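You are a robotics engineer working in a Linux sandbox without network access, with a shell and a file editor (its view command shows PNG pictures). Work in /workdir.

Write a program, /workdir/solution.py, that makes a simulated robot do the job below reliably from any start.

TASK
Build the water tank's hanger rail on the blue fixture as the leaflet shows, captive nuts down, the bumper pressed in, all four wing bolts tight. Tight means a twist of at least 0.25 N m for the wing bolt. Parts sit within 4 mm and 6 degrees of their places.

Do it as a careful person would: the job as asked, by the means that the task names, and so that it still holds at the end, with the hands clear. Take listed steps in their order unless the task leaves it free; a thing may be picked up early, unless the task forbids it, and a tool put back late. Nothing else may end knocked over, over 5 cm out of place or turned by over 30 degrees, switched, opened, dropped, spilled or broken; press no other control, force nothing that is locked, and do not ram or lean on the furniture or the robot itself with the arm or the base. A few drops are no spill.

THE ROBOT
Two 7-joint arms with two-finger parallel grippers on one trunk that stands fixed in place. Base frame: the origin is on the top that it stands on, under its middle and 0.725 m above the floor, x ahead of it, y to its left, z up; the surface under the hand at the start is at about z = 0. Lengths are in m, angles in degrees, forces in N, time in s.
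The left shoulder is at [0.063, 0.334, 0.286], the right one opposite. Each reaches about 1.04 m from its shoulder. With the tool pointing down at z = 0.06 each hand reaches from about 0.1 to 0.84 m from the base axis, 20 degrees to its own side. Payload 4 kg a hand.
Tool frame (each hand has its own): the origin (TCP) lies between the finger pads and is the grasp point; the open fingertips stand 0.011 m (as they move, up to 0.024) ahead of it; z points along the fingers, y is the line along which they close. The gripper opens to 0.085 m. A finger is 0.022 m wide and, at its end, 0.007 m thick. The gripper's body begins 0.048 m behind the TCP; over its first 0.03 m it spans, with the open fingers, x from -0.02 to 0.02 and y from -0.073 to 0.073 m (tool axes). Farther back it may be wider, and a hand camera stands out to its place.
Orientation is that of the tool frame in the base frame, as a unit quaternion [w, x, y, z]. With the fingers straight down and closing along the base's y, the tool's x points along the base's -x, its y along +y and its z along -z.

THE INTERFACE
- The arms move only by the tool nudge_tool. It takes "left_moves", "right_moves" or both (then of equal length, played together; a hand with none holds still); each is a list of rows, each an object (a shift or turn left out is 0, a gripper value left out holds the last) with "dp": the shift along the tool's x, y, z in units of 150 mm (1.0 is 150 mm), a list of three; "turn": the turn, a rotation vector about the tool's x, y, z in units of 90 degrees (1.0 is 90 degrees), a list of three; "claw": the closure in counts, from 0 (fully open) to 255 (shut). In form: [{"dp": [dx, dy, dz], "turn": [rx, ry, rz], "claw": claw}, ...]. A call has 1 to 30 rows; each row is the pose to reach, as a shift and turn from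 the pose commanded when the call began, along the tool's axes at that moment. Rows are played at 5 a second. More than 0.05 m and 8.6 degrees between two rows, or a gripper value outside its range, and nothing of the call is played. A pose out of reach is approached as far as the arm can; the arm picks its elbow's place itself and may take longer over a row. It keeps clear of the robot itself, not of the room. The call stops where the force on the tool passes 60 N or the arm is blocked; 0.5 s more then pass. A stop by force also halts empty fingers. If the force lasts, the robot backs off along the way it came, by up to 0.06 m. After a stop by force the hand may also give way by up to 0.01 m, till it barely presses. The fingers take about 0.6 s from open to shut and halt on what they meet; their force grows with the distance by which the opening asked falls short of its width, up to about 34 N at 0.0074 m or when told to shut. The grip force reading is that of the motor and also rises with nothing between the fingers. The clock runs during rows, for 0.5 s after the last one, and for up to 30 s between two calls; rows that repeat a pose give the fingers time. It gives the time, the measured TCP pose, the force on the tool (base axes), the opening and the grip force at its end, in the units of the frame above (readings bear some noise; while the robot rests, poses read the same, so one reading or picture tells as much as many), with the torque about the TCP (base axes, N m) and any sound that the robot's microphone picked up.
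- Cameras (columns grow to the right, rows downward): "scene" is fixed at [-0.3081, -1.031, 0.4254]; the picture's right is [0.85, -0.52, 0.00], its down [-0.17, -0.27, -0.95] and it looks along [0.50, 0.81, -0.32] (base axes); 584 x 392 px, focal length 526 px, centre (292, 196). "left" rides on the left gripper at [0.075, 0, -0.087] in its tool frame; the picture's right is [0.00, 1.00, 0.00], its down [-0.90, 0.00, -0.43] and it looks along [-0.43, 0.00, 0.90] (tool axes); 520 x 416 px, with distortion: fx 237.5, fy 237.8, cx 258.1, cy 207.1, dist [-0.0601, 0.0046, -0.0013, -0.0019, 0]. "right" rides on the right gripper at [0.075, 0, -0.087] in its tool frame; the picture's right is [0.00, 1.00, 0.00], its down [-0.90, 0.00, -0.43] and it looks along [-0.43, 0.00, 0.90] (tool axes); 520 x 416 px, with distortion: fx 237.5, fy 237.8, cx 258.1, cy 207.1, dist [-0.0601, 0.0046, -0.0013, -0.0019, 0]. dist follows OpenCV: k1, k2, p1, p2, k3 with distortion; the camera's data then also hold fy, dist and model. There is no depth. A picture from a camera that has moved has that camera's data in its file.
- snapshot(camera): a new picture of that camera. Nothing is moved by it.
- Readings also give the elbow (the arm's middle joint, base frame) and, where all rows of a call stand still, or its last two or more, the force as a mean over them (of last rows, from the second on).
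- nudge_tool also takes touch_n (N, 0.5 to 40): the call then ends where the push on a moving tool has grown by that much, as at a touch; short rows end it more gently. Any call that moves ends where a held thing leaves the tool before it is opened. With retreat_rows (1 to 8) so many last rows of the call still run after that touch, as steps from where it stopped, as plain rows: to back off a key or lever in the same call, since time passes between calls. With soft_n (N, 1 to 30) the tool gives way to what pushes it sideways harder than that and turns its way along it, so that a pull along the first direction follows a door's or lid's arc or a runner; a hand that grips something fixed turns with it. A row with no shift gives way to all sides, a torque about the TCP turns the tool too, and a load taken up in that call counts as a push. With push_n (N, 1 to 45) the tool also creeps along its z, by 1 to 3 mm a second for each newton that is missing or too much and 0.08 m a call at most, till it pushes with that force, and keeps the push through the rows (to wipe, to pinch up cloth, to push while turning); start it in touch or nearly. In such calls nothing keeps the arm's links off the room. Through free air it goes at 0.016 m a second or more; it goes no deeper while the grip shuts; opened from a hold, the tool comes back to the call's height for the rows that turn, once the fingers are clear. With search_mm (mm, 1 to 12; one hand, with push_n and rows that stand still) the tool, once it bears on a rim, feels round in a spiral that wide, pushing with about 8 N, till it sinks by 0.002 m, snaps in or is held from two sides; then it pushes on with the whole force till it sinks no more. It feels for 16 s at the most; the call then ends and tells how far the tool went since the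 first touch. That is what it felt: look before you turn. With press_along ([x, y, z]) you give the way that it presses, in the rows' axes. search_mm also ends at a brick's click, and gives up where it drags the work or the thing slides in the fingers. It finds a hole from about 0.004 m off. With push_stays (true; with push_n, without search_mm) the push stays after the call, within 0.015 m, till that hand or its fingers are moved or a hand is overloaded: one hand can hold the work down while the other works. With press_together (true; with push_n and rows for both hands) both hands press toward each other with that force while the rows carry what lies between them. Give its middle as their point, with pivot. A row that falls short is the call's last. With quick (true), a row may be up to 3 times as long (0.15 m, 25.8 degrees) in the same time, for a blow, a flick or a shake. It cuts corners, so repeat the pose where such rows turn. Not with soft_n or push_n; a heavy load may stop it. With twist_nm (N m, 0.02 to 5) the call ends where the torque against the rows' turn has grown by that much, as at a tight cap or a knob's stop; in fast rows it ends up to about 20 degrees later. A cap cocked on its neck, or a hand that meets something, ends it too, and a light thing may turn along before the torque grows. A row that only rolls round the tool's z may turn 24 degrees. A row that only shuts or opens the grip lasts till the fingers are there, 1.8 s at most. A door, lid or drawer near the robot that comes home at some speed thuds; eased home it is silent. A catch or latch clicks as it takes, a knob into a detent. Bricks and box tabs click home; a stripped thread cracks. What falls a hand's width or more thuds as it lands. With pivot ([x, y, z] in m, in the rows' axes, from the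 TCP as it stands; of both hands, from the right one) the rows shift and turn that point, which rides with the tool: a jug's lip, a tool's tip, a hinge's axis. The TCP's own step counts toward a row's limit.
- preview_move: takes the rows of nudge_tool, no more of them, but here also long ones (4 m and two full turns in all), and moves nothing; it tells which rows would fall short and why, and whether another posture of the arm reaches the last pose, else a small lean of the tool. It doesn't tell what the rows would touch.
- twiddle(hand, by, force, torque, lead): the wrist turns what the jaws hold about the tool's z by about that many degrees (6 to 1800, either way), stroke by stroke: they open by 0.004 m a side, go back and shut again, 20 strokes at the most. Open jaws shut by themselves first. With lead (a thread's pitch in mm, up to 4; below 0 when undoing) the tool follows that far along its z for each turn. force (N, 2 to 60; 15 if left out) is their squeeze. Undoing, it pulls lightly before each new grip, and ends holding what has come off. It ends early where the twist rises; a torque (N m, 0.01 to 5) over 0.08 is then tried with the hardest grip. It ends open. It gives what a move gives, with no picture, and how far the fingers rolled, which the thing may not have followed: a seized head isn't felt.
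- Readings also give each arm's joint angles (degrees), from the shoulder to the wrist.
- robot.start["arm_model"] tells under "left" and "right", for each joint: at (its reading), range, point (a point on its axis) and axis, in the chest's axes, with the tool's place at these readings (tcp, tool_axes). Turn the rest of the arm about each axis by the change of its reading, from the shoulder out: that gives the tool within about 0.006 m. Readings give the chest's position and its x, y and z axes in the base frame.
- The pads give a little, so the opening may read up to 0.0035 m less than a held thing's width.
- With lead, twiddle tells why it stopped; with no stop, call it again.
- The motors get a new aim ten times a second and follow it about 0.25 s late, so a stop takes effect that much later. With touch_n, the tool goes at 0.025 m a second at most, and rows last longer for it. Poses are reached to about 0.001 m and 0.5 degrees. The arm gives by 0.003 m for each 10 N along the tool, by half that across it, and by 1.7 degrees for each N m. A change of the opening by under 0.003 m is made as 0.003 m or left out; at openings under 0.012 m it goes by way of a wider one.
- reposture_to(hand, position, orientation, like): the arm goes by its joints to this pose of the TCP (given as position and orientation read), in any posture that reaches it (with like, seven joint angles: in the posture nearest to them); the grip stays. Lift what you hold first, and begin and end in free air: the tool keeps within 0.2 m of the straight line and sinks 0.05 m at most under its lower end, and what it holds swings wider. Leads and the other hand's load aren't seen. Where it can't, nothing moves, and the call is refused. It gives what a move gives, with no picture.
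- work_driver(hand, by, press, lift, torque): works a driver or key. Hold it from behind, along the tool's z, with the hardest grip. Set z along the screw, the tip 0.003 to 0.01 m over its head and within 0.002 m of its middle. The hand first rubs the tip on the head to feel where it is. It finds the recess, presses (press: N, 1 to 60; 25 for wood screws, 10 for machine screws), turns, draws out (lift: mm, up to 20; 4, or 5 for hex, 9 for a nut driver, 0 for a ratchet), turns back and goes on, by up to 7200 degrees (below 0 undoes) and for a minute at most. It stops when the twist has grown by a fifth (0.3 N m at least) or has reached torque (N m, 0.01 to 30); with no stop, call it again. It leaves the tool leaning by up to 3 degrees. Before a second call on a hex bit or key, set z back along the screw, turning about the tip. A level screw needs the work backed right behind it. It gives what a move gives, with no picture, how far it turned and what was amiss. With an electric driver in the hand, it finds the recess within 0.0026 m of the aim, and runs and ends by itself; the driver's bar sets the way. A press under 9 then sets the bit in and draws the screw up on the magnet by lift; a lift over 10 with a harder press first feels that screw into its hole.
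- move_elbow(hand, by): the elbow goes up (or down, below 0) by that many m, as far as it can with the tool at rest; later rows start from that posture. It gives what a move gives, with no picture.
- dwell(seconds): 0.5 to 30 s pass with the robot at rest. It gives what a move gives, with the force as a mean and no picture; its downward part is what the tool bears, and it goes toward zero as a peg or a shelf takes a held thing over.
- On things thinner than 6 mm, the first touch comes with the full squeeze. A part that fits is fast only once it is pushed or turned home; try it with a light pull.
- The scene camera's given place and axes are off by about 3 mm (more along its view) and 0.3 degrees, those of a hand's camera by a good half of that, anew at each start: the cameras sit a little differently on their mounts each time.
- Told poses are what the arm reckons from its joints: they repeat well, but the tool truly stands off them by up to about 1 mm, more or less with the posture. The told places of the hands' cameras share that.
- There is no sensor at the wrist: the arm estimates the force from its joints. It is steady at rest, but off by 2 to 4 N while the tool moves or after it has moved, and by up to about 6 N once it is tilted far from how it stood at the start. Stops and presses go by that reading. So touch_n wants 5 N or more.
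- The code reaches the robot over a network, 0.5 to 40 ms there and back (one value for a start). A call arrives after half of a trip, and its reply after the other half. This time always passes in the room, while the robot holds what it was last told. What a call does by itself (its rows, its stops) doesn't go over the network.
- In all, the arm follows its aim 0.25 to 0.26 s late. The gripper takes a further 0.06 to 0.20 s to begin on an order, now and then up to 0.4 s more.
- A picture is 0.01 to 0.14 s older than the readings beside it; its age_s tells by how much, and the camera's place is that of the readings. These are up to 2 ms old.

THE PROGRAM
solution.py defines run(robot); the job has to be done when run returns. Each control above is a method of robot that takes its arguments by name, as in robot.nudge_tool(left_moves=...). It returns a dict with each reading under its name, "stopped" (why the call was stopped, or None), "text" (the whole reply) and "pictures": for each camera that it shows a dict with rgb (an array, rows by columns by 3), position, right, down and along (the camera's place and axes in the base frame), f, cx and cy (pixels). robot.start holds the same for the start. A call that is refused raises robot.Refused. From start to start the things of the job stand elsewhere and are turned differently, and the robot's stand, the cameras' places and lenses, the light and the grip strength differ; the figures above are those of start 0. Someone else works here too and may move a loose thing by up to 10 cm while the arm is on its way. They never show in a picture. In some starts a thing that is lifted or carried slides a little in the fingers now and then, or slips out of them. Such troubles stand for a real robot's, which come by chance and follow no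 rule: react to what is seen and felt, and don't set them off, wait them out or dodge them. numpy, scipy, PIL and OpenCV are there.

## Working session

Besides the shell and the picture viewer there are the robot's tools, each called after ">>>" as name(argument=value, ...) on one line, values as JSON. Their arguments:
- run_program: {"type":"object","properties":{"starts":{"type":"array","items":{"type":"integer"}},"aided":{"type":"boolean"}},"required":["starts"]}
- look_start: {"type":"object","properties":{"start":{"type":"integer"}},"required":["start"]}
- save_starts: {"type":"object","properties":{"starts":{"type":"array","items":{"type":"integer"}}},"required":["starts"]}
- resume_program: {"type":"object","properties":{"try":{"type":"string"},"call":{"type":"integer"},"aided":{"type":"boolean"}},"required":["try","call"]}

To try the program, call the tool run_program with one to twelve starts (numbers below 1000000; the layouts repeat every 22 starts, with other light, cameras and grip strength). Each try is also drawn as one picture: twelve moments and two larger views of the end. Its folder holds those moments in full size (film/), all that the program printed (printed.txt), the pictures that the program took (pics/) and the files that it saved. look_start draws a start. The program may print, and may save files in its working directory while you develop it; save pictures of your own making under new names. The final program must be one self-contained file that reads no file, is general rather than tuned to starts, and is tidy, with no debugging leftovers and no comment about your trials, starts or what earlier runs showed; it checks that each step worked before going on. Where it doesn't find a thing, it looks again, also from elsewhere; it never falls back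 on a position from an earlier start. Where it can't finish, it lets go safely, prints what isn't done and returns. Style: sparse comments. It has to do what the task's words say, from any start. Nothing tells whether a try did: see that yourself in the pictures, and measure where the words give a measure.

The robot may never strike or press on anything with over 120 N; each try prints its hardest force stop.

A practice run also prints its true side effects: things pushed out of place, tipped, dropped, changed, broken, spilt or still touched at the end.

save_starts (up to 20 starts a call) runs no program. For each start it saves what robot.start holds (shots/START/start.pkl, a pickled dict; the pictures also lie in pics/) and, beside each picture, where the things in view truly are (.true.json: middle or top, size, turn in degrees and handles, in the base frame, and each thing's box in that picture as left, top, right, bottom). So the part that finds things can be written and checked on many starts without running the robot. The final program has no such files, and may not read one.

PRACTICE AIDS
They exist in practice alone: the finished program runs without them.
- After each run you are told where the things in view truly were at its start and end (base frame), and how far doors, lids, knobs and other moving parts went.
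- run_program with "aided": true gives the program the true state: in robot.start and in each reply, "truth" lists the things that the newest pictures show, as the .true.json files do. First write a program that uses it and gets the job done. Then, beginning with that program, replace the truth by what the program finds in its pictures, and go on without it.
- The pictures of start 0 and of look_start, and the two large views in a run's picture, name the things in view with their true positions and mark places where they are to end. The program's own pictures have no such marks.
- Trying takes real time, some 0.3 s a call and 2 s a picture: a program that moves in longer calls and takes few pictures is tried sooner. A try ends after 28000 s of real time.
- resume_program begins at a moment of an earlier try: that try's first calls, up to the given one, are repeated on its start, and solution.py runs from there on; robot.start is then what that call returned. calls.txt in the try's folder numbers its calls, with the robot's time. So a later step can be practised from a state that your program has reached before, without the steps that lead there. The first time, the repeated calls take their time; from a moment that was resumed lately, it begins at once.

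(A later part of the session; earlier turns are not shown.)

```bash
cd /workdir; cat dev/motion.py dev/plan.py
```

```text
# ---------------------------------------------------------------- arms

class Trouble(Exception):
    """A step didn't go as planned."""


class Arm:
    """One arm: its readings, its straight and planned moves, and its pictures."""

    def __init__(self, cell, name):
        self.cell, self.robot, self.name = cell, cell.robot, name
        chest = pose(cell.reply['chest position'], np.array(cell.reply['chest axes'], float).T)
        self.chain = Chain(cell.robot.start['arm_model'][name], chest)
        self.mount = np.eye(4)
        self.white = None
        self.held, self.carried, self.span = None, None, 0.0
        self.parked = False

    @property
    def other(self):
        return next(arm for arm in self.cell.arms if arm is not self)

    @property
    def tool(self):
        w, x, y, z = self.cell.reply[self.name + '_orientation']
        return pose(self.cell.reply[self.name + '_position'], Rotation.from_quat([x, y, z, w]).as_matrix())

    @property
    def joints(self):
        return np.array(self.cell.reply[self.name + '_joint angles'], float)

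    @property
    def width(self):
        return float(np.clip(self.cell.reply[self.name + '_grip_width'], 0, 0.085))

    @property
    def force(self):
        return np.array(self.cell.reply[self.name + '_ft_force'], float)

    @property
    def torque(self):
        return np.array(self.cell.reply[self.name + '_torque'], float)

    @property
    def load(self):
        return moved(self.carried, self.held.kind.boxes, 0.003) if self.held else []

    def release(self, width):
        self.held = None
        self.jaws(width)

    def read(self, reply):
        """Take in a reply; raises Trouble if the fingers have lost what they held."""
        self.cell.reply, self.parked = reply, False
        self.cell.snapped |= 'snap' in str(reply.get('heard'))
        if self.held:
            self.held.T = self.tool @ self.carried
        if self.held and self.width < max(0.0015, self.span - 0.006):
            thing, self.held = self.held, None
            thing.lost = True
            note('SLIPPED', thing.kind.name, self.tool)
            self.jaws(0.085)
            raise Trouble(f'a {thing.kind.name} slipped from the fingers')
        return reply['stopped']

    def rows(self, poses, claw=None):
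        back = inv(self.tool)
        out = []
        for T in poses:
            D = back @ T
            out.append({'dp': (D[:3, 3] / 0.15).tolist(), 'turn': (np.degrees(rotvec(D[:3, :3])) / 90).tolist()})
            if claw is not None:
                out[-1]['claw'] = claw
        return out

    def play(self, rows, **options):
        return self.read(self.robot.nudge_tool(**{self.name + '_moves': rows}, **options))

    def line(self, T, step=0.03, rest=1, width=None, **options):
        """Go straight to T; returns why the move was stopped, if it was."""
        start = self.tool
        far, angle = gap(start, T)
        n = min(30 - rest, max(1, math.ceil(max(far / step, angle / 6))))
        poses = [between(start, T, k / n) for k in range(1, n + 1)] + [T] * rest
        return self.play(self.rows(poses, None if width is None else claw_for(width)), **options)

    def move(self, T, within=0.003, **options):
        """Go straight to T, correcting what is left; raises Trouble if the tool doesn't get there."""
        for _ in range(3):
            stopped = self.line(T, **options)
            if stopped or gap(self.tool, T)[0] < within:
                break
        if gap(self.tool, T)[0] > 0.003:
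            raise Trouble(f'the {self.name} hand fell short: {stopped}')

    def roll(self, angle, rest=1, **options):
        """Turn about the tool's own axis."""
        n = max(1, math.ceil(abs(angle) / 20))
        return self.play([{'turn': [0, 0, angle / 90 * min(k / n, 1)]} for k in range(1, n + rest + 1)], **options)

    def press(self, newtons, rows=3, **options):
        """Push straight down."""
        return self.play([{}] * rows, push_n=newtons, press_along=(-self.tool[2, :3]).tolist(), **options)

    def jaws(self, width):
        self.play([{'claw': claw_for(width)}])
        return self.width

    def boxes(self, q, width):
        """The hand and the links in a posture."""
        tool, points, _ = self.chain.forward(q)
        centres, radii = link_balls(points, tool)
        return moved(tool[0], hand_boxes(width)) + [(pose(c, tool[0, :3, :3]), np.full(3, r))
                                                    for c, r in zip(centres[0, 5:], radii[5:])]

    def clearance(self, q, things, width=None, load=None, other=True):
        """Room left around the arm, its hand and its load, for each posture."""
        tool, points, _ = self.chain.forward(q)
        centres, radii = link_balls(points, tool)
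        own, links, link_radii = centres[:, :11], centres[:, 5:], radii[5:] + 0.008
        mine = hand_boxes(self.width if width is None else width) + (self.load if load is None else load)
        frames, half = stack(mine)
        hand = tool[:, None] @ frames

        arm = self.other
        far_tool, far_points, _ = arm.chain.forward(arm.joints)
        balls, ball_radii = link_balls(far_points, far_tool)
        balls, ball_radii = (balls[0], ball_radii) if other else (balls[0, :5], ball_radii[:5])
        fixed = things + moved(np.eye(4), POLE, 0.012)
        if other:
            fixed = fixed + moved(far_tool[0], hand_boxes(arm.width) + arm.load, 0.015)
        B, b = stack(fixed)

        apart = np.linalg.norm(links[:, :, None] - balls, axis=3) - link_radii[:, None] - ball_radii
        room = np.min([ball_gaps(links, link_radii, B, b).min((1, 2)), apart.min((1, 2)) - 0.008,
                       ball_gaps(balls[None], ball_radii + 0.012, hand, half).min((1, 2)),
                       ball_gaps(own, radii[:11] + 0.008, hand, half).min((1, 2))], 0)
        rough = ball_gaps(hand[..., :3, 3], np.linalg.norm(half, axis=1), B, b)
        n, i, j = np.nonzero(rough < 0.02)
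        if len(n):
            np.minimum.at(room, n, box_gaps(hand[n, i], half[i], B[j], b[j]))
        return np.minimum(room, 0.02)

    def postures(self, poses):
        """For each pose the two wrist postures, as (postures, whether each is usable)."""
        T = np.array(list(poses) * 2)
        n = len(T) // 2
        q, reached = self.chain.solve(T, np.concatenate([self.chain.seeds(T[:n], 1), self.chain.seeds(T[:n], -1)]))
        q = wrap(q)
        usable = reached & (self.chain.slack(q) > 6) & (np.abs(q[:, 4]) < 125)
        return q.reshape(2, n, 7).swapaxes(0, 1), usable.reshape(2, n).T

    def follow(self, q, poses):
        """The postures near q at these poses, or None where a joint would come to its stop."""
        path, reached = self.chain.solve(np.array(poses), np.tile(q, (len(poses), 1)), 12)
        return path if reached.all() and self.chain.slack(path).min() > 4 else None

    def route(self, goal):
        """Postures that lead to `goal` over everything on the table."""
        walls = self.cell.room()
        start = self.joints

        def free(a, b):
            t = np.linspace(0, 1, max(4, int(np.abs(b - a).max() / 3)))
            rooms = (self.clearance(a + t[:, None] * (b - a), things)
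                     for things in (walls + [self.cell.slab], moved(np.eye(4), walls, 0.025)))
            return all(room.min() > min(0.004, room[0] - 0.002, room[-1] - 0.002) for room in rooms)

        def raised(q, by):
            path = self.follow(q, [shifted(self.chain.forward(q)[0][0], by * UP)])
            return q if path is None else path[0]

        ways = [[]]
        for by in (0.04, 0.09, 0.16):
            ways += [[raised((start + goal) / 2, by)], [raised(start, by), raised(goal, by)]]
        for shoulder, elbow in ((10, 100), (0, 110), (20, 70), (-10, 110)):
            tucked = [np.array([q[0], shoulder, 0, elbow, 0, 180 - shoulder - elbow, q[6]]) for q in (start, goal)]
            ways += [[(tucked[0] + tucked[1]) / 2], tucked, [raised(start, 0.1), *tucked, raised(goal, 0.1)]]
        for way in ways:
            chain = [start, *way, goal]
            if all(free(a, b) for a, b in zip(chain, chain[1:])):
                return chain
        return None

    def travel(self, goal):
        """Go by the joints to the posture `goal`."""
        self.rise()
        chain = self.route(goal)
        if chain is None and not self.other.parked:
            self.other.park()
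            chain = self.route(goal)
        if chain is None:
            raise Trouble(f'no free way for the {self.name} arm')
        legs = []
        for a, b in zip(chain, chain[1:]):
            tools = self.chain.forward(np.array([a, (a + b) / 2, b]))[0][:, :3, 3]
            n = 1 + int(np.linalg.norm(tools[1] - (tools[0] + tools[2]) / 2) > 0.13)
            legs += [a + (b - a) * k / n for k in range(1, n + 1)]
        for q in legs:
            aim = self.chain.forward(q)[0][0]
            x, y, z, w = Rotation.from_matrix(aim[:3, :3]).as_quat()
            try:
                stopped = self.read(self.robot.reposture_to(hand=self.name, position=aim[:3, 3].tolist(),
                                                            orientation=[w, x, y, z], like=q.tolist()))
            except self.robot.Refused as why:
                raise Trouble(f'the {self.name} arm refused a move: {why}')
            if stopped:
                raise Trouble(f'the {self.name} arm stopped on its way: {stopped}')

    def headroom(self, T, width=None, load=None):
        """How far the tool has to rise from T to be over everything on the table."""
        mine = hand_boxes(self.width if width is None else width) + (self.load if load is None else load)
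        lowest = min(corners(B, half)[:, 2].min() for B, half in moved(T, mine))
        return max(0.0, CLUTTER + 0.012 - lowest)

    def rise(self):
        by = self.headroom(self.tool)
        if by > 0.006:
            return self.line(shifted(self.tool, by * UP), rest=0)

    def go(self, poses, costs=None):
        """Travel to the best of these poses; returns its index."""
        q, usable = self.postures(poses)
        cost = np.abs(q - self.joints).max(2) / 60 + (0 if costs is None else np.array(costs)[:, None])
        things = self.cell.room() + [self.cell.slab]
        tries = 0
        for k in np.argsort(np.where(usable, cost, np.inf), axis=None)[:usable.sum()]:
            i, j = divmod(k, 2)
            if self.clearance(q[i, j], things, other=False)[0] < 0.004:
                continue
            if not self.other.parked and self.clearance(q[i, j], things)[0] < 0.004:
                self.other.park()
            try:
                self.travel(q[i, j])
                return i
            except Trouble:
                tries += 1
                if tries == 4 or self.load:
                    raise
        raise Trouble(f'the {self.name} arm has no pose to go to')

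    def park(self):
        if self.parked:
            return
        side = np.sign(self.chain.shoulder[1])
        angles = (70, 50, 30, 10, -10)
        poses = [pose(self.chain.shoulder + turn('z', side * a) @ (0.3, 0, 0.02), pointing_down(side * a + b))
                 for a in angles for b in (0, 90, -90)]
        was, self.other.parked = self.other.parked, True
        try:
            self.go(poses, [(70 - a) / 5 for a in angles for _ in range(3)])
        finally:
            self.other.parked = was
        self.parked = True

    def view(self, point, height, yaws, leans=(25,)):
        """Take a picture of a point from about this far above it."""
        poses, costs = [], []
        for off, yaw, lean in itertools.product(range(-30, 31, 10), yaws, leans):
            R = pointing_down(yaw + off, lean) @ CAMERA[:3, :3]
            poses.append(pose(point - height * R[:, 2], R) @ inv(CAMERA))
            costs.append(abs(off) / 10 + abs(lean - leans[0]) / 15)
        self.go(poses, costs)
        self.cell.reply = self.robot.dwell(seconds=0.5)
        return self.look()

    def look(self):
        picture = self.robot.snapshot(camera=self.name)['pictures'][self.name]
        return View(picture, self)


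def claw_for(width):
    return int(np.clip(round(255 * (1 - width / 0.0852)), 0, 255))


# ---------------------------------------------------------------- planning

CLUTTER = 0.105
HOVER = 0.045
SWEEP = 0.048
LEANS = (0, 12, -12, 22, -22, 30, -30, 37, -37, 44, -44, 52, -52, 60, -60)
ROUND = tuple(range(0, 360, 15))


class Thing:
    def __init__(self, kind, T):
        self.kind, self.T = kind, T
        self.seated = self.tight = self.lost = self.strayed = False
        self.slots, self.failed = [], []

    @property
    def boxes(self):
        return [] if self.lost else moved(self.T, self.kind.boxes)


class Grip:
    """A way to hold a part: across `width`, between two heights of it (mm), the camera toward a heading.

    The heights count in `frame`; fingers that come from the side pass the middle by `deep`.
    """

    def __init__(self, width, low, high, headings=(0, 180), cost=0.0, along=0.0, frame=np.eye(4), deep=0.0):
        self.width, self.low, self.high, self.along = width / 1000, low / 1000, high / 1000, along / 1000
        self.headings, self.cost, self.frame, self.deep = headings, cost, frame, deep / 1000
        self.wide, self.loose = self.width + 0.016, max(0.014, self.width + 0.009)

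    def tool(self, heading, lean):
        """The tool in the part's frame, with the pads' touch centred on the part."""
        R = pointing_down(heading, lean)
        x, z = np.meshgrid(np.linspace(-0.011, 0.011, 23), tip_ahead(self.width) - np.linspace(0, 0.037, 38))
        pad = np.c_[x.ravel(), np.zeros(x.size), z.ravel()] @ R.T
        lift = self.low - pad[:, 2].min()
        touch = pad[pad[:, 2] + lift <= self.high].mean(0)
        if abs(lean) > 60:
            ahead = R[:, 2] * (1, 1, 0) / np.linalg.norm(R[:2, 2])
            touch += ahead * (((pad - touch) @ ahead).max() - self.deep)
        return self.frame @ pose((self.along - touch[0], -touch[1], lift), R)


GRIPS = {PLATE: [Grip(40, -5, 5), Grip(58, -2, 5, (90, 270), cost=3), Grip(40, 0, 5, cost=4)],
         RAIL: [Grip(50, -12, 3, cost=abs(x) / 8, along=x) for x in (0, 20, -20)],
         BUMPER: [Grip(24, 1.5, 12, ROUND)],
         PAD: [Grip(40, 1.5, 8, cost=abs(x) / 8, along=x) for x in (0, 25, -25)],
         BRACKET: [Grip(4, 14, 34, (90, 270))],
         BUSH: [Grip(24, 1.5, 9, ROUND)],
         BOLT: [Grip(4.4, 15.5, 25)]}


def end_grips(width, thickness, low, reach):
    """Grips near the ends of a long part that lies upside down or on an edge."""
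    edges = [pose((0, 0, (thickness + 2 * low) / 2000), turn('x', side)) for side in (90, -90)]
    return [grip for x in (reach, -reach) for grip in
            [Grip(width, 1.5 - low - thickness, -low, along=x, frame=FLIP)]
            + [Grip(thickness, 0, width / 2, along=x, frame=edge) for edge in edges]]


# Grips for a part that lies the wrong way up; they leave room for the other hand.
UNDER_GRIPS = {PLATE: [Grip(40, -3.5, 0, frame=FLIP, deep=20), Grip(58, -3.5, 0, (90, 270), frame=FLIP, deep=12),
                       Grip(14, 5, 12.5, ROUND, cost=2, frame=FLIP, deep=7)],
               RAIL: end_grips(50, 18, -15, 55), PAD: end_grips(40, 8, 0, 45), BRACKET: end_grips(40, 4, 0, 45),
               BUMPER: [Grip(8, 0.8, 5, ROUND, frame=FLIP, deep=7)],
               BUSH: [Grip(15, 1.5, 10, ROUND, frame=FLIP, deep=5)],
               BOLT: [Grip(8, 2.5, 35, ROUND, frame=FLIP, deep=4)]}

Plan = collections.namedtuple('Plan', 'thing arm grip lean hold start goal end cost')


def way_up(tool):
    """The steepest way along which open fingers come off a part."""
    way = UP - tool[2, 1] * tool[:3, 1]
    return way / np.linalg.norm(way)


def best_stance(arm, tools, width, obstacles, near, costs=0.0):
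    """Of these tool poses the best one that the arm can come down to: (cost, index, posture above it)."""
    steep = np.array([T[2, 2] < -0.45 and abs(T[2, 1]) < 0.65 for T in tools])
    if not steep.any():
        return None
    q, usable = arm.postures(tools)
    usable &= steep[:, None]
    cost = (np.abs(q - near).max(2) / 150 + ramp(arm.chain.slack(q), 30, 6) + ramp(np.abs(q[..., 4]), 70, 125)
            + np.reshape(costs + np.array([6 * T[2, 1] ** 2 for T in tools]), (-1, 1)))
    if usable.any():
        usable[usable] = arm.clearance(q[usable], obstacles, width, [], False) >= 0
    for k in np.argsort(np.where(usable, cost, np.inf), axis=None)[:usable.sum()]:
        i, j = divmod(k, 2)
        top = max(0.09, 0.148 - tools[i][2, 3])
        steps = [z * way_up(tools[i]) for z in (0.01, 0.022)] + [z * UP for z in (HOVER, 0.07, top)]
        path = arm.follow(q[i, j], [shifted(tools[i], step) for step in steps])
        if path is not None and arm.clearance(path, obstacles, width, [], False).min() >= 0:
            return cost[i, j], i, path[-1]
    return None


def plan_pick(thing, source, arm, grip, lean, obstacles):
    holds = [grip.tool(heading, lean) for heading in grip.headings]
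    pick = best_stance(arm, [source @ G for G in holds], grip.wide, obstacles, arm.joints)
    if not pick:
        return None
    cost = pick[0] + grip.cost + 4 * thing.failed.count((arm.name, lean))
    return Plan(thing, arm, grip, lean, holds[pick[1]], pick[2], None, None, cost)


def plan_put(pick, goal, obstacles):
    kind = pick.thing.kind
    ways = [goal @ flat(0, 0, 0, yaw) for yaw in ((0, 180) if kind.period and kind is not BOLT else ROUND)]
    put = best_stance(pick.arm, [T @ pick.hold for T in ways], pick.grip.loose, obstacles, pick.start)
    return put and pick._replace(goal=ways[put[1]], end=put[2], cost=pick.cost + put[0] + (pick.lean / 20) ** 2)


def plan_moves(cell, thing, goals, source=None, arms=None, helper=()):
    """For each goal the easiest way to take a thing from `source` and set it down there, or None."""
    source = thing.T if source is None else source
    obstacles = cell.obstacles(thing)
    best = [None] * len(goals)
    for lean, grip, arm in itertools.product(LEANS, GRIPS[thing.kind], arms or cell.arms):
        wanted = [k for k, plan in enumerate(best) if not plan or plan.cost > grip.cost + (lean / 20) ** 2 + 0.3]
        if not wanted or thing.kind is PAD and abs(lean) > 40:
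            continue
        pick = plan_pick(thing, source, arm, grip, lean, obstacles + list(helper))
        for k in wanted if pick else ():
            plan = plan_put(pick, goals[k], obstacles)
            if plan and (not best[k] or plan.cost < best[k].cost):
                best[k] = plan
    return best


def plan_direct(cell, things, goals):
    """Match parts to places; of the moves that can be made, the hardest comes first."""
    plans = [plan_moves(cell, thing, goals) for thing in things]
    pairs = zip(*linear_sum_assignment([[plan.cost if plan else 100 for plan in row] for row in plans]))
    return max((plans[i][j] for i, j in pairs if plans[i][j]), key=lambda plan: plan.cost, default=None)


def plan_relay(cell, thing, goals):
    """A move to a spare place, from where the part can be taken on to one of the goals."""
    plans = [plan for plan in plan_moves(cell, thing, cell.spare_places(thing)) if plan]
    for plan in sorted(plans, key=lambda plan: plan.cost)[:10]:
        if any(plan_moves(cell, thing, goals, plan.goal)):
            return plan
    return None


def plan_hand_over(cell, thing, goals):
    """One hand takes an overturned part and holds it upright for the other: (the first pick, the move on)."""
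    obstacles = cell.obstacles(thing)
    picks = [plan_pick(thing, thing.T, arm, grip, lean, obstacles) for arm in cell.arms
             for grip in UNDER_GRIPS[thing.kind] for lean in LEANS + (70, -70, 80, -80, 90, -90) * bool(grip.deep)]
    picks = sorted(filter(None, picks), key=lambda p: p.cost + 4 * (1 + (thing.T @ p.hold)[2, 2]))
    tools = [pose((x, y, z), pointing_down(yaw, lean * side)) for x, y, z, yaw, lean, side in itertools.product(
        (0.27, 0.37), (0, 0.15, -0.15), (0.24, 0.33), range(0, 360, 30), (75, 90, 105, 120, 135), (1, -1))]
    reach = {arm: arm.postures(tools) for arm in {pick.arm for pick in picks}}
    for pick in picks:
        arm, (q, usable) = pick.arm, reach[pick.arm]
        places = [T @ inv(pick.hold) for T in tools]
        tilts = np.array([[tilt_of(T)] for T in places])
        cost = np.where(usable & (tilts < 40), ramp(arm.chain.slack(q), 30, 6) + np.abs(q[..., 4]) / 120 + tilts / 30, 99)
        tries = 0
        for k in np.argsort(cost, axis=None)[:(cost < 99).sum()]:
            i, j = divmod(k, 2)
            load = moved(inv(pick.hold), thing.kind.boxes)
            if tries == 3 or arm.clearance(q[i, j], cell.room() + [cell.slab], pick.grip.wide, load, False)[0] < 0.015:
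                continue
            tries += 1
            for ends in (goals, cell.spare_places(thing)):
                plans = plan_moves(cell, thing, ends, places[i], [arm.other], arm.boxes(q[i, j], pick.grip.width))
                if any(plans):
                    return pick._replace(goal=places[i], end=q[i, j]), min(filter(None, plans), key=lambda p: p.cost)
    return None


Draw = collections.namedtuple('Draw', 'thing arm width tool start shift')


def plan_draw(cell, thing, goals):
    """A push with the fingertips that slides a part over the table to where it can be gripped."""
    hx, hy, top = thing.kind.face
    obstacles = cell.obstacles(thing)
    for far, heading in itertools.product((0.03, 0.05, 0.08), (90, 270, 0, 180)):
        way = turn('z', yaw_of(thing.T) + heading)[:, 0]
        after = Thing(thing.kind, shifted(thing.T, (far + 0.01) * way))
        if not cell.free(after, thing) or not any(plan_moves(cell, thing, goals, shifted(thing.T, far * way))):
            continue
        depth, widths = (hy, (0.06, 0.03)) if heading % 180 else (hx, (0.014,))
        for width, lean, side, arm in itertools.product(widths, (0, 12, 22, 30, 37), (0, 180), cell.arms):
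            R = pointing_down(yaw_of(thing.T) + heading + side, lean if side else -lean)
            tip = R @ (0, 0, tip_ahead(width)) + 0.011 * (way * math.cos(math.radians(lean))
                                                          - UP * math.sin(math.radians(lean)))
            height = top / 1000 + thing.kind.rest
            back = depth / 1000 + 0.0025 + 0.55 * height * math.tan(math.radians(lean))
            tool = pose(thing.T[:3, 3] * (1, 1, 0) - back * way + 0.45 * height * UP - tip, R)
            shift = (far + 0.005) * way
            stance = best_stance(arm, [tool], width, obstacles, arm.joints)
            if stance and best_stance(arm, [shifted(tool, shift)], width, obstacles, stance[2]):
                return Draw(thing, arm, width, tool, stance[2], shift)
    return None


def plan_strokes(cell, bolt):
    """The arm, and the tool's first pose, for half turns of a bolt with the most room round them."""
    grip, obstacles = GRIPS[BOLT][0], cell.obstacles(bolt)
    best = None
    for arm, yaw in itertools.product(cell.arms, ROUND):
        tools = [flat(*bolt.T[:2, 3], 0.069, yaw - by) @ grip.tool(0, 0) for by in range(0, 181, 20)]
        q, usable = arm.postures(tools)
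        for j in np.nonzero(usable.all(0))[0]:
            if np.abs(np.diff(q[:, j], axis=0)).max() < 40:
                room = arm.clearance(q[:, j], obstacles, SWEEP, [], False).min()
                score = arm.chain.slack(q[:, j]).min() - 0.1 * np.abs(q[:, j, 6]).max()
                if room > 0 and (not best or score > best[0]):
                    best = score, arm, yaw
    return best and best[1:]
```

```bash
cd /workdir; cat dev/cell.py dev/debug.py dev/search.py
```

```text
# ---------------------------------------------------------------- the work place

TABLE = box((-300, 900), (-1200, 1200), (-100, 0))
WANTED = {RACK: 1, BOARD: 1, RAIL: 1, PAD: 2, BRACKET: 2, BUMPER: 1}
LEVEL = (4, 4, 0, 0, 0, 4)


class Cell:
    """The robot, and what is known of the things on the table."""

    def __init__(self, robot):
        self.robot, self.reply = robot, robot.start
        self.arms = [Arm(self, name) for name in HANDS]
        self.slab = box((-300, 900), (-1200, 1200), (-100, 1000 * CLUTTER))
        self.things = []
        self.fixture = None
        self.snapped = False

    def of(self, kind):
        return [thing for thing in self.things if thing.kind is kind]

    def room(self):
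        """The walls, the leaflet and the cartons; what hasn't been seen yet gets a wide berth."""
        front = box((700, 900), (-1200, 1200), (0, 1500))
        if self.fixture is None:
            return [front]
        y = 1000 * self.fixture.T[1, 3]
        out = [front, box((-500, 900), (y + 625, y + 800), (0, 1500)), box((-500, 900), (y - 900, y - 780), (0, 1500))]
        out += [b for kind in (LEAFLET, *CARTONS) for thing in self.of(kind) for b in thing.boxes]
        if not self.of(LEAFLET):
            out += moved(flat(0.41, y / 1000, 0, -90) @ EASEL, [box((-300, 300), (0, 310), (-100, 0))])
        return out

    def obstacles(self, but=None):
        return self.room() + [TABLE] + [b for thing in self.things if thing is not but
                                        and thing.kind not in (LEAFLET, *CARTONS) for b in thing.boxes]

    def free(self, thing, but=None, room=0.003):
        """Whether a thing would stand clear of all the others."""
        pairs = list(itertools.product(thing.boxes, [b for b in self.obstacles(but) if b is not TABLE]))
        return box_gaps(*stack([a for a, _ in pairs]), *stack([b for _, b in pairs])).min() > room

    def slots(self, kind):
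        """Where parts of a kind are kept."""
        return [holder.T @ pose((x / 1000, y / 1000, kind.rest))
                for holder in self.things for part, x, y in holder.slots if part is kind]

    def spare_places(self, thing):
        """Where a part may be set down for a while: an empty slot, or for a flat part the bare table."""
        places = self.slots(thing.kind)
        if places:
            return [T for T in places if all(gap(T, other.T)[0] > 0.02 for other in self.of(thing.kind)
                                             if other is not thing)]
        y = self.fixture.T[1, 3]
        places = [flat(x, y + dy, thing.kind.rest, 90) for dy in (0, 0.15, -0.15, 0.3, -0.3) for x in (0.31, 0.35)]
        return [T for T in places if self.free(Thing(thing.kind, T), thing, 0.02)]

    def seen_by(self, view, thing):
        """The view, told what may hide this thing."""
        hand = view.arm.other
        return view.among([b for other in self.things if other.T is not thing.T and gap(other.T, thing.T)[0] < 0.22
                           for b in other.boxes] + moved(hand.tool, finger_boxes(hand.width), 0.001))

    def nearest_arm(self, point):
        return min(self.arms, key=lambda arm: np.linalg.norm(arm.chain.shoulder[:2] - point[:2]))

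    def area(self):
        y = self.fixture.T[1, 3]
        return np.array([-0.02, y - 0.58]), np.array([0.48, y + 0.58])

    def find(self, kind, views, count, low, high, z=None):
        """Add up to `count` things of a kind that lie level in these pictures and aren't known yet."""
        found = []
        for view in views:
            for score, T in spot(kind, view, kind.rest if z is None else z, low, high, count + 2):
                T, met, shown = fit(kind, T, [view], LEVEL if kind.period else LEVEL[:5] + (0,))
                if score > 0.42 and met > kind.least:
                    found.append((score + met - np.linalg.norm(T[:3, 3] - view.camera[:3, 3]), T))
        new = []
        for _, T in sorted(found, key=lambda f: -f[0]):
            rivals = [t for t in self.things if t.kind is kind or {t.kind, kind} <= {*WANTED, FIXTURE}]
            if len(new) < count and not any(overlap(Thing(kind, T), other) for other in rivals):
                new.append(Thing(kind, T))
                self.things.append(new[-1])
        return new

    def find_fixture(self, views):
        stations = [(x, y) for x in (0.25, 0.4) for y in (0.1, -0.1, 0.35, -0.35)]
        fresh = views
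        while not self.find(FIXTURE, fresh, 1, (0.05, -0.5), (0.45, 0.5)):
            if not stations:
                raise Trouble('the fixture was not found')
            point = np.array([*stations.pop(0), 0])
            fresh = [self.nearest_arm(point).view(point, 0.42, (180, 90, -90))]
        self.fixture = self.of(FIXTURE)[0]
        T = self.fixture.T
        self.fixture.T = flat(*T[:3, 3], wrap(yaw_of(T) - 90, 180) + 90)

    def calibrate(self, arm):
        """Look at the fixture from all sides, which tells how the camera sits on its mount."""
        T, views = self.fixture.T, []
        away = T[:3, 3] - arm.chain.shoulder * (1, 1, 0)
        point = T[:3, 3] + 0.03 * UP + T[:3, 0] * np.sign(away @ T[:3, 0]) * (0.05 if np.linalg.norm(away) < 0.3 else 0)
        for yaw in (180, 90, 0, -90):
            try:
                views.append(arm.view(point, 0.25, (yaw,), (25, 10, 40)))
            except Trouble:
                continue
        if len(views) < 3:
            raise Trouble(f'the {arm.name} camera could not be checked against the fixture')
        T, met = calibrate(views, T)
        if met < 0.6:
            raise Trouble('the fixture does not look as expected')
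        return T, views

    def find_scenery(self, views):
        y = self.fixture.T[1, 3]
        for kind, view, side in zip(CARTONS, views, (-1, 1)):
            for score, T in spot(kind, view, 0, (0.45, y + 0.42 * side - 0.12), (0.66, y + 0.42 * side + 0.12), 1):
                self.things.append(Thing(kind, fit(kind, T, [view], LEVEL, (8, 6, 4, 2))[0]))
        T = hunt(LEAFLET, flat(0.44, y, 0, -90), views, [(120, 3), (60, 3), (0, 0), (0, 0), (0, 0), (6, 1)])
        T, met, _ = fit(LEAFLET, T, views, LEVEL)
        if met > 0.45:
            self.things.append(Thing(LEAFLET, T))

    def survey(self):
        left, right = self.arms
        views = [arm.view(np.array([0.33, side * 0.2, 0]), 0.45, (180,)) for arm, side in ((left, 1), (right, -1))]
        self.find_fixture(views)
        y = self.fixture.T[1, 3]
        ahead = [arm.view(np.array([0.42, y + side * 0.3, 0]), 0.42, (0,)) for arm, side in ((right, -1), (left, 1))]
        places = []
        for arm in sorted(self.arms, key=lambda arm: abs(arm.chain.shoulder[1] - y)):
            arm.other.park()
            places.append(self.calibrate(arm)[0])
        self.fixture.T = between(*places, 0.5)
        self.find_scenery(ahead)
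        views += ahead
        stations = [np.array([x, y + dy, 0]) for x in (0.17, 0.35) for dy in (0.35, -0.35, 0.15, -0.15)]
        while True:
            for kind, count in WANTED.items():
                if len(self.of(kind)) < count:
                    self.find(kind, views, count - len(self.of(kind)), *self.area())
            missing = [kind.name for kind, count in WANTED.items() if len(self.of(kind)) < count]
            if not missing:
                break
            if not stations:
                raise Trouble('not found: ' + ', '.join(missing))
            views = [self.any_view(stations.pop(0), 0.33)]
        self.things.append(Thing(BLOCK, shifted(self.of(BUMPER)[0].T, -BUMPER.rest * UP)))
        self.things[-1].slots = [(BUMPER, 0, 0)]
        self.fill(RACK)
        self.fill(BOARD)

    def any_view(self, point, far, yaws=(0, 90, 180, 270), leans=(25, 10, 40)):
        arm = self.nearest_arm(point)
        try:
            return arm.view(point, far, yaws, leans)
        except Trouble:
            return arm.other.view(point, far, yaws, leans)

    def views_round(self, point, far):
        """Slanted pictures of a point from up to three sides."""
        arm, views = self.nearest_arm(point), []
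        arm.other.park()
        arm.jaws(0.085)
        for yaw in (180, 60, 300, 120, 240, 0):
            with contextlib.suppress(Trouble):
                if len(views) < 3:
                    views.append(arm.view(point, far, (yaw,), (-5, 5, 15)))
        return views

    def fill(self, kind):
        """Look closely at the rack or the board and add the parts that it holds."""
        holder = self.of(kind)[0]
        view = self.any_view(holder.T[:3, 3] + np.array([0, 0, 0.03]), 0.3)
        holder.T = fit(kind, holder.T, [view], LEVEL, (6, 4, 3, 2, 1.5))[0]
        if kind is RACK:
            slots = [(PLATE, x, y) for x in (-45, 45) for y in (-40, 40)]
        else:
            def ivory(side):
                ring = [apply(holder.T, np.c_[circle(9, 8, x, 31 * side), np.full(8, 39)] / 1000) for x in SLOTS]
                uv = view.project(np.array(ring))
                return (BUSH.colour(view.pick(view.rgb, uv)) * view.pick(view.clear, uv)).sum()

            side = max((-1, 1), key=ivory)
            slots = [(part, x, y * side) for part, y in ((BUSH, 31), (BOLT, -31)) for x in SLOTS]
        holder.slots = slots
        self.things += [Thing(part, T) for part in (PLATE, BUSH, BOLT) if not self.of(part) for T in self.slots(part)]


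def overlap(one, other):
    pairs = list(itertools.product(one.boxes, other.boxes))
    return box_gaps(*stack([a for a, _ in pairs]), *stack([b for _, b in pairs])).min() < -0.003


# ---- development only
import pickle, os, time, traceback
LOG = []
OUT = []
_print = print
def print(*a):
    OUT.append(' '.join(map(str, a)))
STATE = {'calls': 0, 'reply': None}
def fmt(T): return '(%.1f %.1f %.1f|%.1f t%.1f)' % (*(T[:3, 3] * 1000), yaw_of(T), tilt_of(T))
def diff(A, B):
    return 'd(%.1f %.1f %.1f|%.1f %.1f %.1f)' % (*((B - A)[:3, 3] * 1000), *np.degrees(rotvec(B[:3, :3] @ A[:3, :3].T)))
def truth_near(kind, T):
    c = [t for t in (STATE.get('truth') or []) if kind.name in t['name']]
    if not c: return ''
    mid = np.array([corners(B, h) for B, h in kind.boxes]).reshape(-1, 3)
    mid = apply(T, (mid.min(0) + mid.max(0)) / 2)
    t = min(c, key=lambda t: np.linalg.norm(np.array(t['centre']) - mid))
    return 'truth-est[%.1f %.1f %.1f y%.0f t%d]' % (*((np.array(t['centre']) - mid) * 1000), wrap(t['yaw'] - yaw_of(T), 180), t['tilt'])
def note(what, *a):
    if what == 'refit':
        s = '%s %s %s met %.2f n%d %s' % (a[0].kind.name, fmt(a[1]), diff(a[0].T, a[1]), a[2], a[3], truth_near(a[0].kind, a[1]))
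        LOG[-1]['fits'].append((a[0].kind.name, a[1]))
    elif what in ('suspect', 'found'):
        s = '%s %s met %.2f views %d %s' % (a[0].name, fmt(a[1]), a[2], a[3], truth_near(a[0], a[1]))
        for l in LOG[-a[3]:]: l['fits'].append((a[0].name, a[1]))
    elif what == 'held':
        s = '%s %s met %.2f %s' % (a[0].kind.name, diff(a[3], a[1]), a[2], truth_near(a[0].kind, a[3]))
        LOG[-1]['fits'].append((a[0].kind.name, a[1]))
    elif what in ('plan', 'relay'):
        p = a[1]
        s = '%s %s lean %.0f grip %.0f from %s to %s cost %.1f' % (a[0].kind.name, p.arm.name, p.lean, p.grip.width * 1000, fmt(a[0].T), fmt(p.goal), p.cost)
    else:
        s = ' '.join(fmt(x) if isinstance(x, np.ndarray) and x.shape == (4, 4) else '%.4f' % x if isinstance(x, float) else str(x) for x in a)
    print('* [c%d p%d] %s %s' % (STATE['calls'], len(LOG) - 1, what, s))
class Spy:
    def __init__(s, robot): s.r = robot; s.start = robot.start; s.Refused = robot.Refused
    def __getattr__(s, name):
        f = getattr(s.r, name)
        def call(**k):
            STATE['calls'] += 1
            try: r = f(**k)
            except s.Refused as e:
                print('  c%d %s REFUSED %s' % (STATE['calls'], name, e)); raise
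            if r.get('truth'): STATE['truth'] = r['truth']
            if 'heard' in r and 'keys' not in STATE: STATE['keys'] = 1; print('  heard key', repr(r['heard']))
            if name in ('snapshot', 'preview_move'): return r
            h = k.get('hand') or ('left' if 'left_moves' in k else 'right' if 'right_moves' in k else None)
            if h:
                opts = {a: (np.round(b, 2).tolist() if not isinstance(b, (str, bool)) else b) for a, b in k.items() if a not in ('left_moves', 'right_moves', 'hand', 'position', 'orientation', 'like', 'press_along')}
                extra = [l for l in r['text'].split('\n') if l.strip() and not l.startswith(('left_', 'right_', 'clock', 'chest', 'left joints', 'right joints'))]
                print('  c%d t%.0f %s %s %s p%s f%s m%s w%.1f g%.0f %s %s' % (STATE['calls'], r['clock'], name[:5], h[0], opts or '', np.round(np.array(r[h + '_position']) * 1000, 1).tolist(), np.round(r[h + '_ft_force'], 0).tolist(), np.round(r[h + '_torque'], 2).tolist(), r[h + '_grip_width'] * 1000, r[h + '_grasp_force'], 'STOP ' + r['stopped'].split('; the commanded')[0] if r['stopped'] else '', '|'.join(l for l in extra if not l.startswith(('stopped in', 'stops so')))[:300]))
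            return r
        return call
def _look(self):
    r = self.robot.snapshot(camera=self.name)
    picture = r['pictures'][self.name]
    view = View(picture, self)
    LOG.append(dict(cam=self.name, picture=picture, tool=self.tool, width=self.width, q=self.joints, mount=self.mount, white=self.white, load=self.load, truth=r.get('truth'), fits=[], call=STATE['calls']))
    return view
Arm.look = _look
KINDS = [FIXTURE, RACK, BOARD, BLOCK, *CARTONS, LEAFLET, PLATE, RAIL, BUMPER, PAD, BRACKET, BUSH, BOLT]
POINTS = {}
def checkpoint(cell):
    POINTS[STATE['calls']] = dict(things=[(KINDS.index(t.kind), {k: v for k, v in vars(t).items() if k not in ('kind', 'slots')}, [(KINDS.index(p), x, y) for p, x, y in t.slots]) for t in cell.things],
        arms=[dict(mount=a.mount, white=a.white, parked=a.parked) for a in cell.arms], snapped=cell.snapped, model=cell.robot.start['arm_model'], reply={k: v for k, v in cell.reply.items() if k != 'pictures'})
    POINTS[STATE['calls']] = copy.deepcopy(POINTS[STATE['calls']])
    print('* checkpoint', STATE['calls'])
def restore(robot, folder, call):
    P = pickle.load(open('/workdir/runs/%s/points.pkl' % folder, 'rb'))[call]
    robot.start = {**P['reply'], **robot.start, 'arm_model': P['model']}
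    STATE['calls'] = call
    cell = Cell(robot)
    for k, d, slots in P['things']:
        t = Thing(KINDS[k], d['T']); vars(t).update(d); cell.things.append(t); t.slots = [(KINDS[p], x, y) for p, x, y in slots]
    cell.fixture = cell.of(FIXTURE)[0]; cell.snapped = P.get('snapped', False)
    for a, d in zip(cell.arms, P['arms']): vars(a).update(d)
    return cell
_run = run
RESUME = None
def resumed(cell):
    try: build(cell)
    except (Stuck, Trouble) as why: print('Stopped:', why)
    stand_clear(cell); print(left_undone(cell))
def run(robot):
    robot = Spy(robot)
    try:
        if RESUME: resumed(restore(robot, *RESUME))
        else: _run(robot)
    except Exception:
        print(traceback.format_exc())
    finally:
        _print(([o for o in OUT if o.startswith('Stopped')] + OUT[-1:])[0][-160:])
        open('out.txt', 'w').write('\n'.join(OUT) + '\n')
        pickle.dump(LOG, open('log.pkl', 'wb')); pickle.dump(POINTS, open('points.pkl', 'wb'))


# ---------------------------------------------------------------- search for a part that may lie any way

def unexplained(view, kind, things):
    """For each pixel, how much it stands out in the colour of a kind where no known thing accounts for that."""
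    looks, covered = kind.colour(view.rgb) * view.clear, 0
    for thing in things:
        own = 1 if thing.kind.colour is kind.colour or thing.kind is LEAFLET else thing.kind.colour(view.rgb)
        looks = looks * (1 - view.shade(moved(np.eye(4), thing.boxes, 0.001)) * own)
        covered = np.maximum(covered, view.shade(moved(np.eye(4), thing.boxes[:1], -0.002)))
        if thing.kind is FIXTURE:
            looks = looks * (1 - 0.7 * view.shade(thing.boxes[1:2]))
    grey = np.clip(view.rgb.mean(2) * 160, 0, 255).astype(np.uint8)
    dark = ramp(grey / (cv2.medianBlur(grey, 71) + 1.0), 0.85, 0.65)
    stands_out = np.max([dark, covered, np.linalg.norm(view.field, axis=2)], 0)
    return cv2.erode(looks.astype(np.float32), np.ones((3, 3))) * stands_out


def suspects(kind, views, things, point, count):
    """The places near a point where the pictures agree that something unexplained lies."""
    xy = np.arange(-0.2, 0.2, 0.004)
    grid = np.stack(np.meshgrid(point[0] + xy, point[1] + xy, np.arange(0.008, 0.09, 0.008)), -1).reshape(-1, 3)
    total, seen = np.zeros(len(grid)), np.zeros(len(grid))
    for view in views:
        size = 0.5 * np.median(kind.half) * view.focal[0] / np.linalg.norm(view.camera[:3, 3] - point)
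        strange = cv2.GaussianBlur(unexplained(view, kind, things), (0, 0), size)
        uv = view.project(grid)[:, None]
        clear = view.pick(view.clear, uv)[:, 0]
        total += clear * np.log(0.03 + view.pick(strange, uv)[:, 0])
        seen += clear
    score = np.where(seen > 1.5, np.exp(total / np.maximum(seen, 1)), 0)
    score *= np.exp(-np.linalg.norm(grid[:, :2] - point[:2], axis=1) / 0.4)
    out = []
    while len(out) < count and score.max() > 0.04:
        out.append(grid[score.argmax()])
        score[np.linalg.norm((grid - out[-1]) * (1, 1, 0.6), axis=1) < 0.012 + 0.6 * kind.half.max()] = 0
    return out


@functools.lru_cache(None)
def attitudes(kind):
    """Turns that cover the ways in which a part can lie."""
    step = min(20, math.degrees(0.011 / kind.half.max()))
    steep = math.degrees(math.asin(min(1, 0.04 / kind.half.max())))
    lengthwise = kind.period and kind.half.argmax() == 0
    rolls = range(0, 360 if lengthwise else kind.period or 1, 30)
    return [turn('z', yaw) @ turn('y', pitch) @ turn('x', roll) @ turn('y', 0 if lengthwise else 90)
            for pitch in np.linspace(-steep, steep, 2 * round(steep / step) + 1)
            for yaw in np.linspace(0, 180 if lengthwise else 360, endpoint=False,
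                                   num=1 + int((180 if lengthwise else 360) * math.cos(math.radians(pitch)) / step))
            for roll in rolls]


def responses(view, play):
    """For eight directions, how near each pixel is to an edge that runs so, over what is usual around it."""
    out = []
    for angle in np.arange(8) * np.pi / 4:
        along = np.maximum(view.field @ np.array([np.cos(angle), np.sin(angle)], np.float32), 0) ** 1.5 * view.clear
        near = cv2.GaussianBlur(cv2.dilate(along, np.ones((2 * play + 1,) * 2)), (0, 0), play)
        out.append(np.pad(near - 0.6 * cv2.GaussianBlur(near, (0, 0), 12), 50))
    return out


def ways_to_lie(kind, views, middle, taken, count):
    """The poses near a place, in any attitude, whose outlines agree best with the pictures."""
    span = max(0.018, 0.4 * kind.half.max())
    offsets = np.array(list(itertools.product(*[np.linspace(-span, span, 15)] * 2, np.arange(-0.018, 0.02, 0.003))))
    for other in taken:
        offsets = offsets[np.linalg.norm(middle + offsets - other, axis=1) > 0.014]
    if not len(offsets):
        return []
    sights = []
    for view in views:
        shift = np.round(view.project(middle + offsets) - view.project(middle)).astype(int)
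        n = min(40, np.abs(shift).max())
        sights.append((view.among([]), inv(view.camera), responses(view, 2 if kind.period else 1), n, np.clip(shift, -n, n) + n))
    found = []
    for R in attitudes(kind):
        T = pose(middle - R @ kind.middle, R)
        lowest = (kind.edges[:, 0] @ T[2, :3]).min() + T[2, 3] + offsets[:, 2]
        score = np.where(lowest > -0.005, 0.0, -9.0)
        for view, back, maps, n, at in sights:
            _, uv, out = view.outline(kind, back @ T)
            keep = slice(None, None, len(uv) // 50 + 1)
            ways = np.round(np.arctan2(out[keep, 1], out[keep, 0]) * 8 / np.pi).astype(int) % 8
            total = np.zeros((2 * n + 1,) * 2, np.float32)
            for (u, v), k in zip(np.round(uv[keep]).astype(int) + 50, ways):
                total += maps[k][v - n:v + n + 1, u - n:u + n + 1]
            score += total[at[:, 1], at[:, 0]] / (len(ways) + 8)
        found.append((score.max(), shifted(T, offsets[score.argmax()])))
    return [T for _, T in sorted(found, key=lambda f: -f[0])[:count]]


def fit_free(kind, T, views, reaches=(6, 4, 3, 2, 1.5, 1.5)):
    """Fit all six ways in which a part may be off; returns the pose and how well it is borne out."""
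    sway = min(12, math.degrees(0.005 / kind.half.max()))
    T, met, shown = fit(kind, T, views, (4, 4, 4, 12, sway, sway * bool(kind.period)), reaches, T @ pose(kind.middle))
    whole = sum(len(view.among([]).outline(kind, inv(view.camera) @ T)[0]) for view in views)
    return T, met * min(1, 1.4 * shown / (whole + 20))


def locate(kind, views, things, middle):
    """The pose near a place that the pictures bear out best, other than that of a known part, and how well."""
    views = [view.among([b for t in things for b in t.boxes if gap(t.T, pose(middle))[0] < 0.25]) for view in views]
    known = [apply(t.T, kind.middle) for t in things if t.kind is kind]
    fits = [fit_free(kind, T, views) for T in ways_to_lie(kind, views, middle, known, 30)]
    fits = [(T, met) for T, met in fits if all(np.linalg.norm(apply(T, kind.middle) - p) > 0.012 for p in known)]
    T, met = max(fits, key=lambda f: f[1], default=(pose(middle), 0))
    if abs(T[2, 2]) > 0.985:
        level = flat(*apply(T, kind.middle), yaw_of(T)) @ (np.eye(4) if T[2, 2] > 0 else FLIP) @ pose(-kind.middle)
        level, level_met, _ = fit(kind, level, views, (2, 2, 2, 0, 0, 3 * bool(kind.period)))
        if level_met > met - 0.06:
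            return level, met
    return T, met
```

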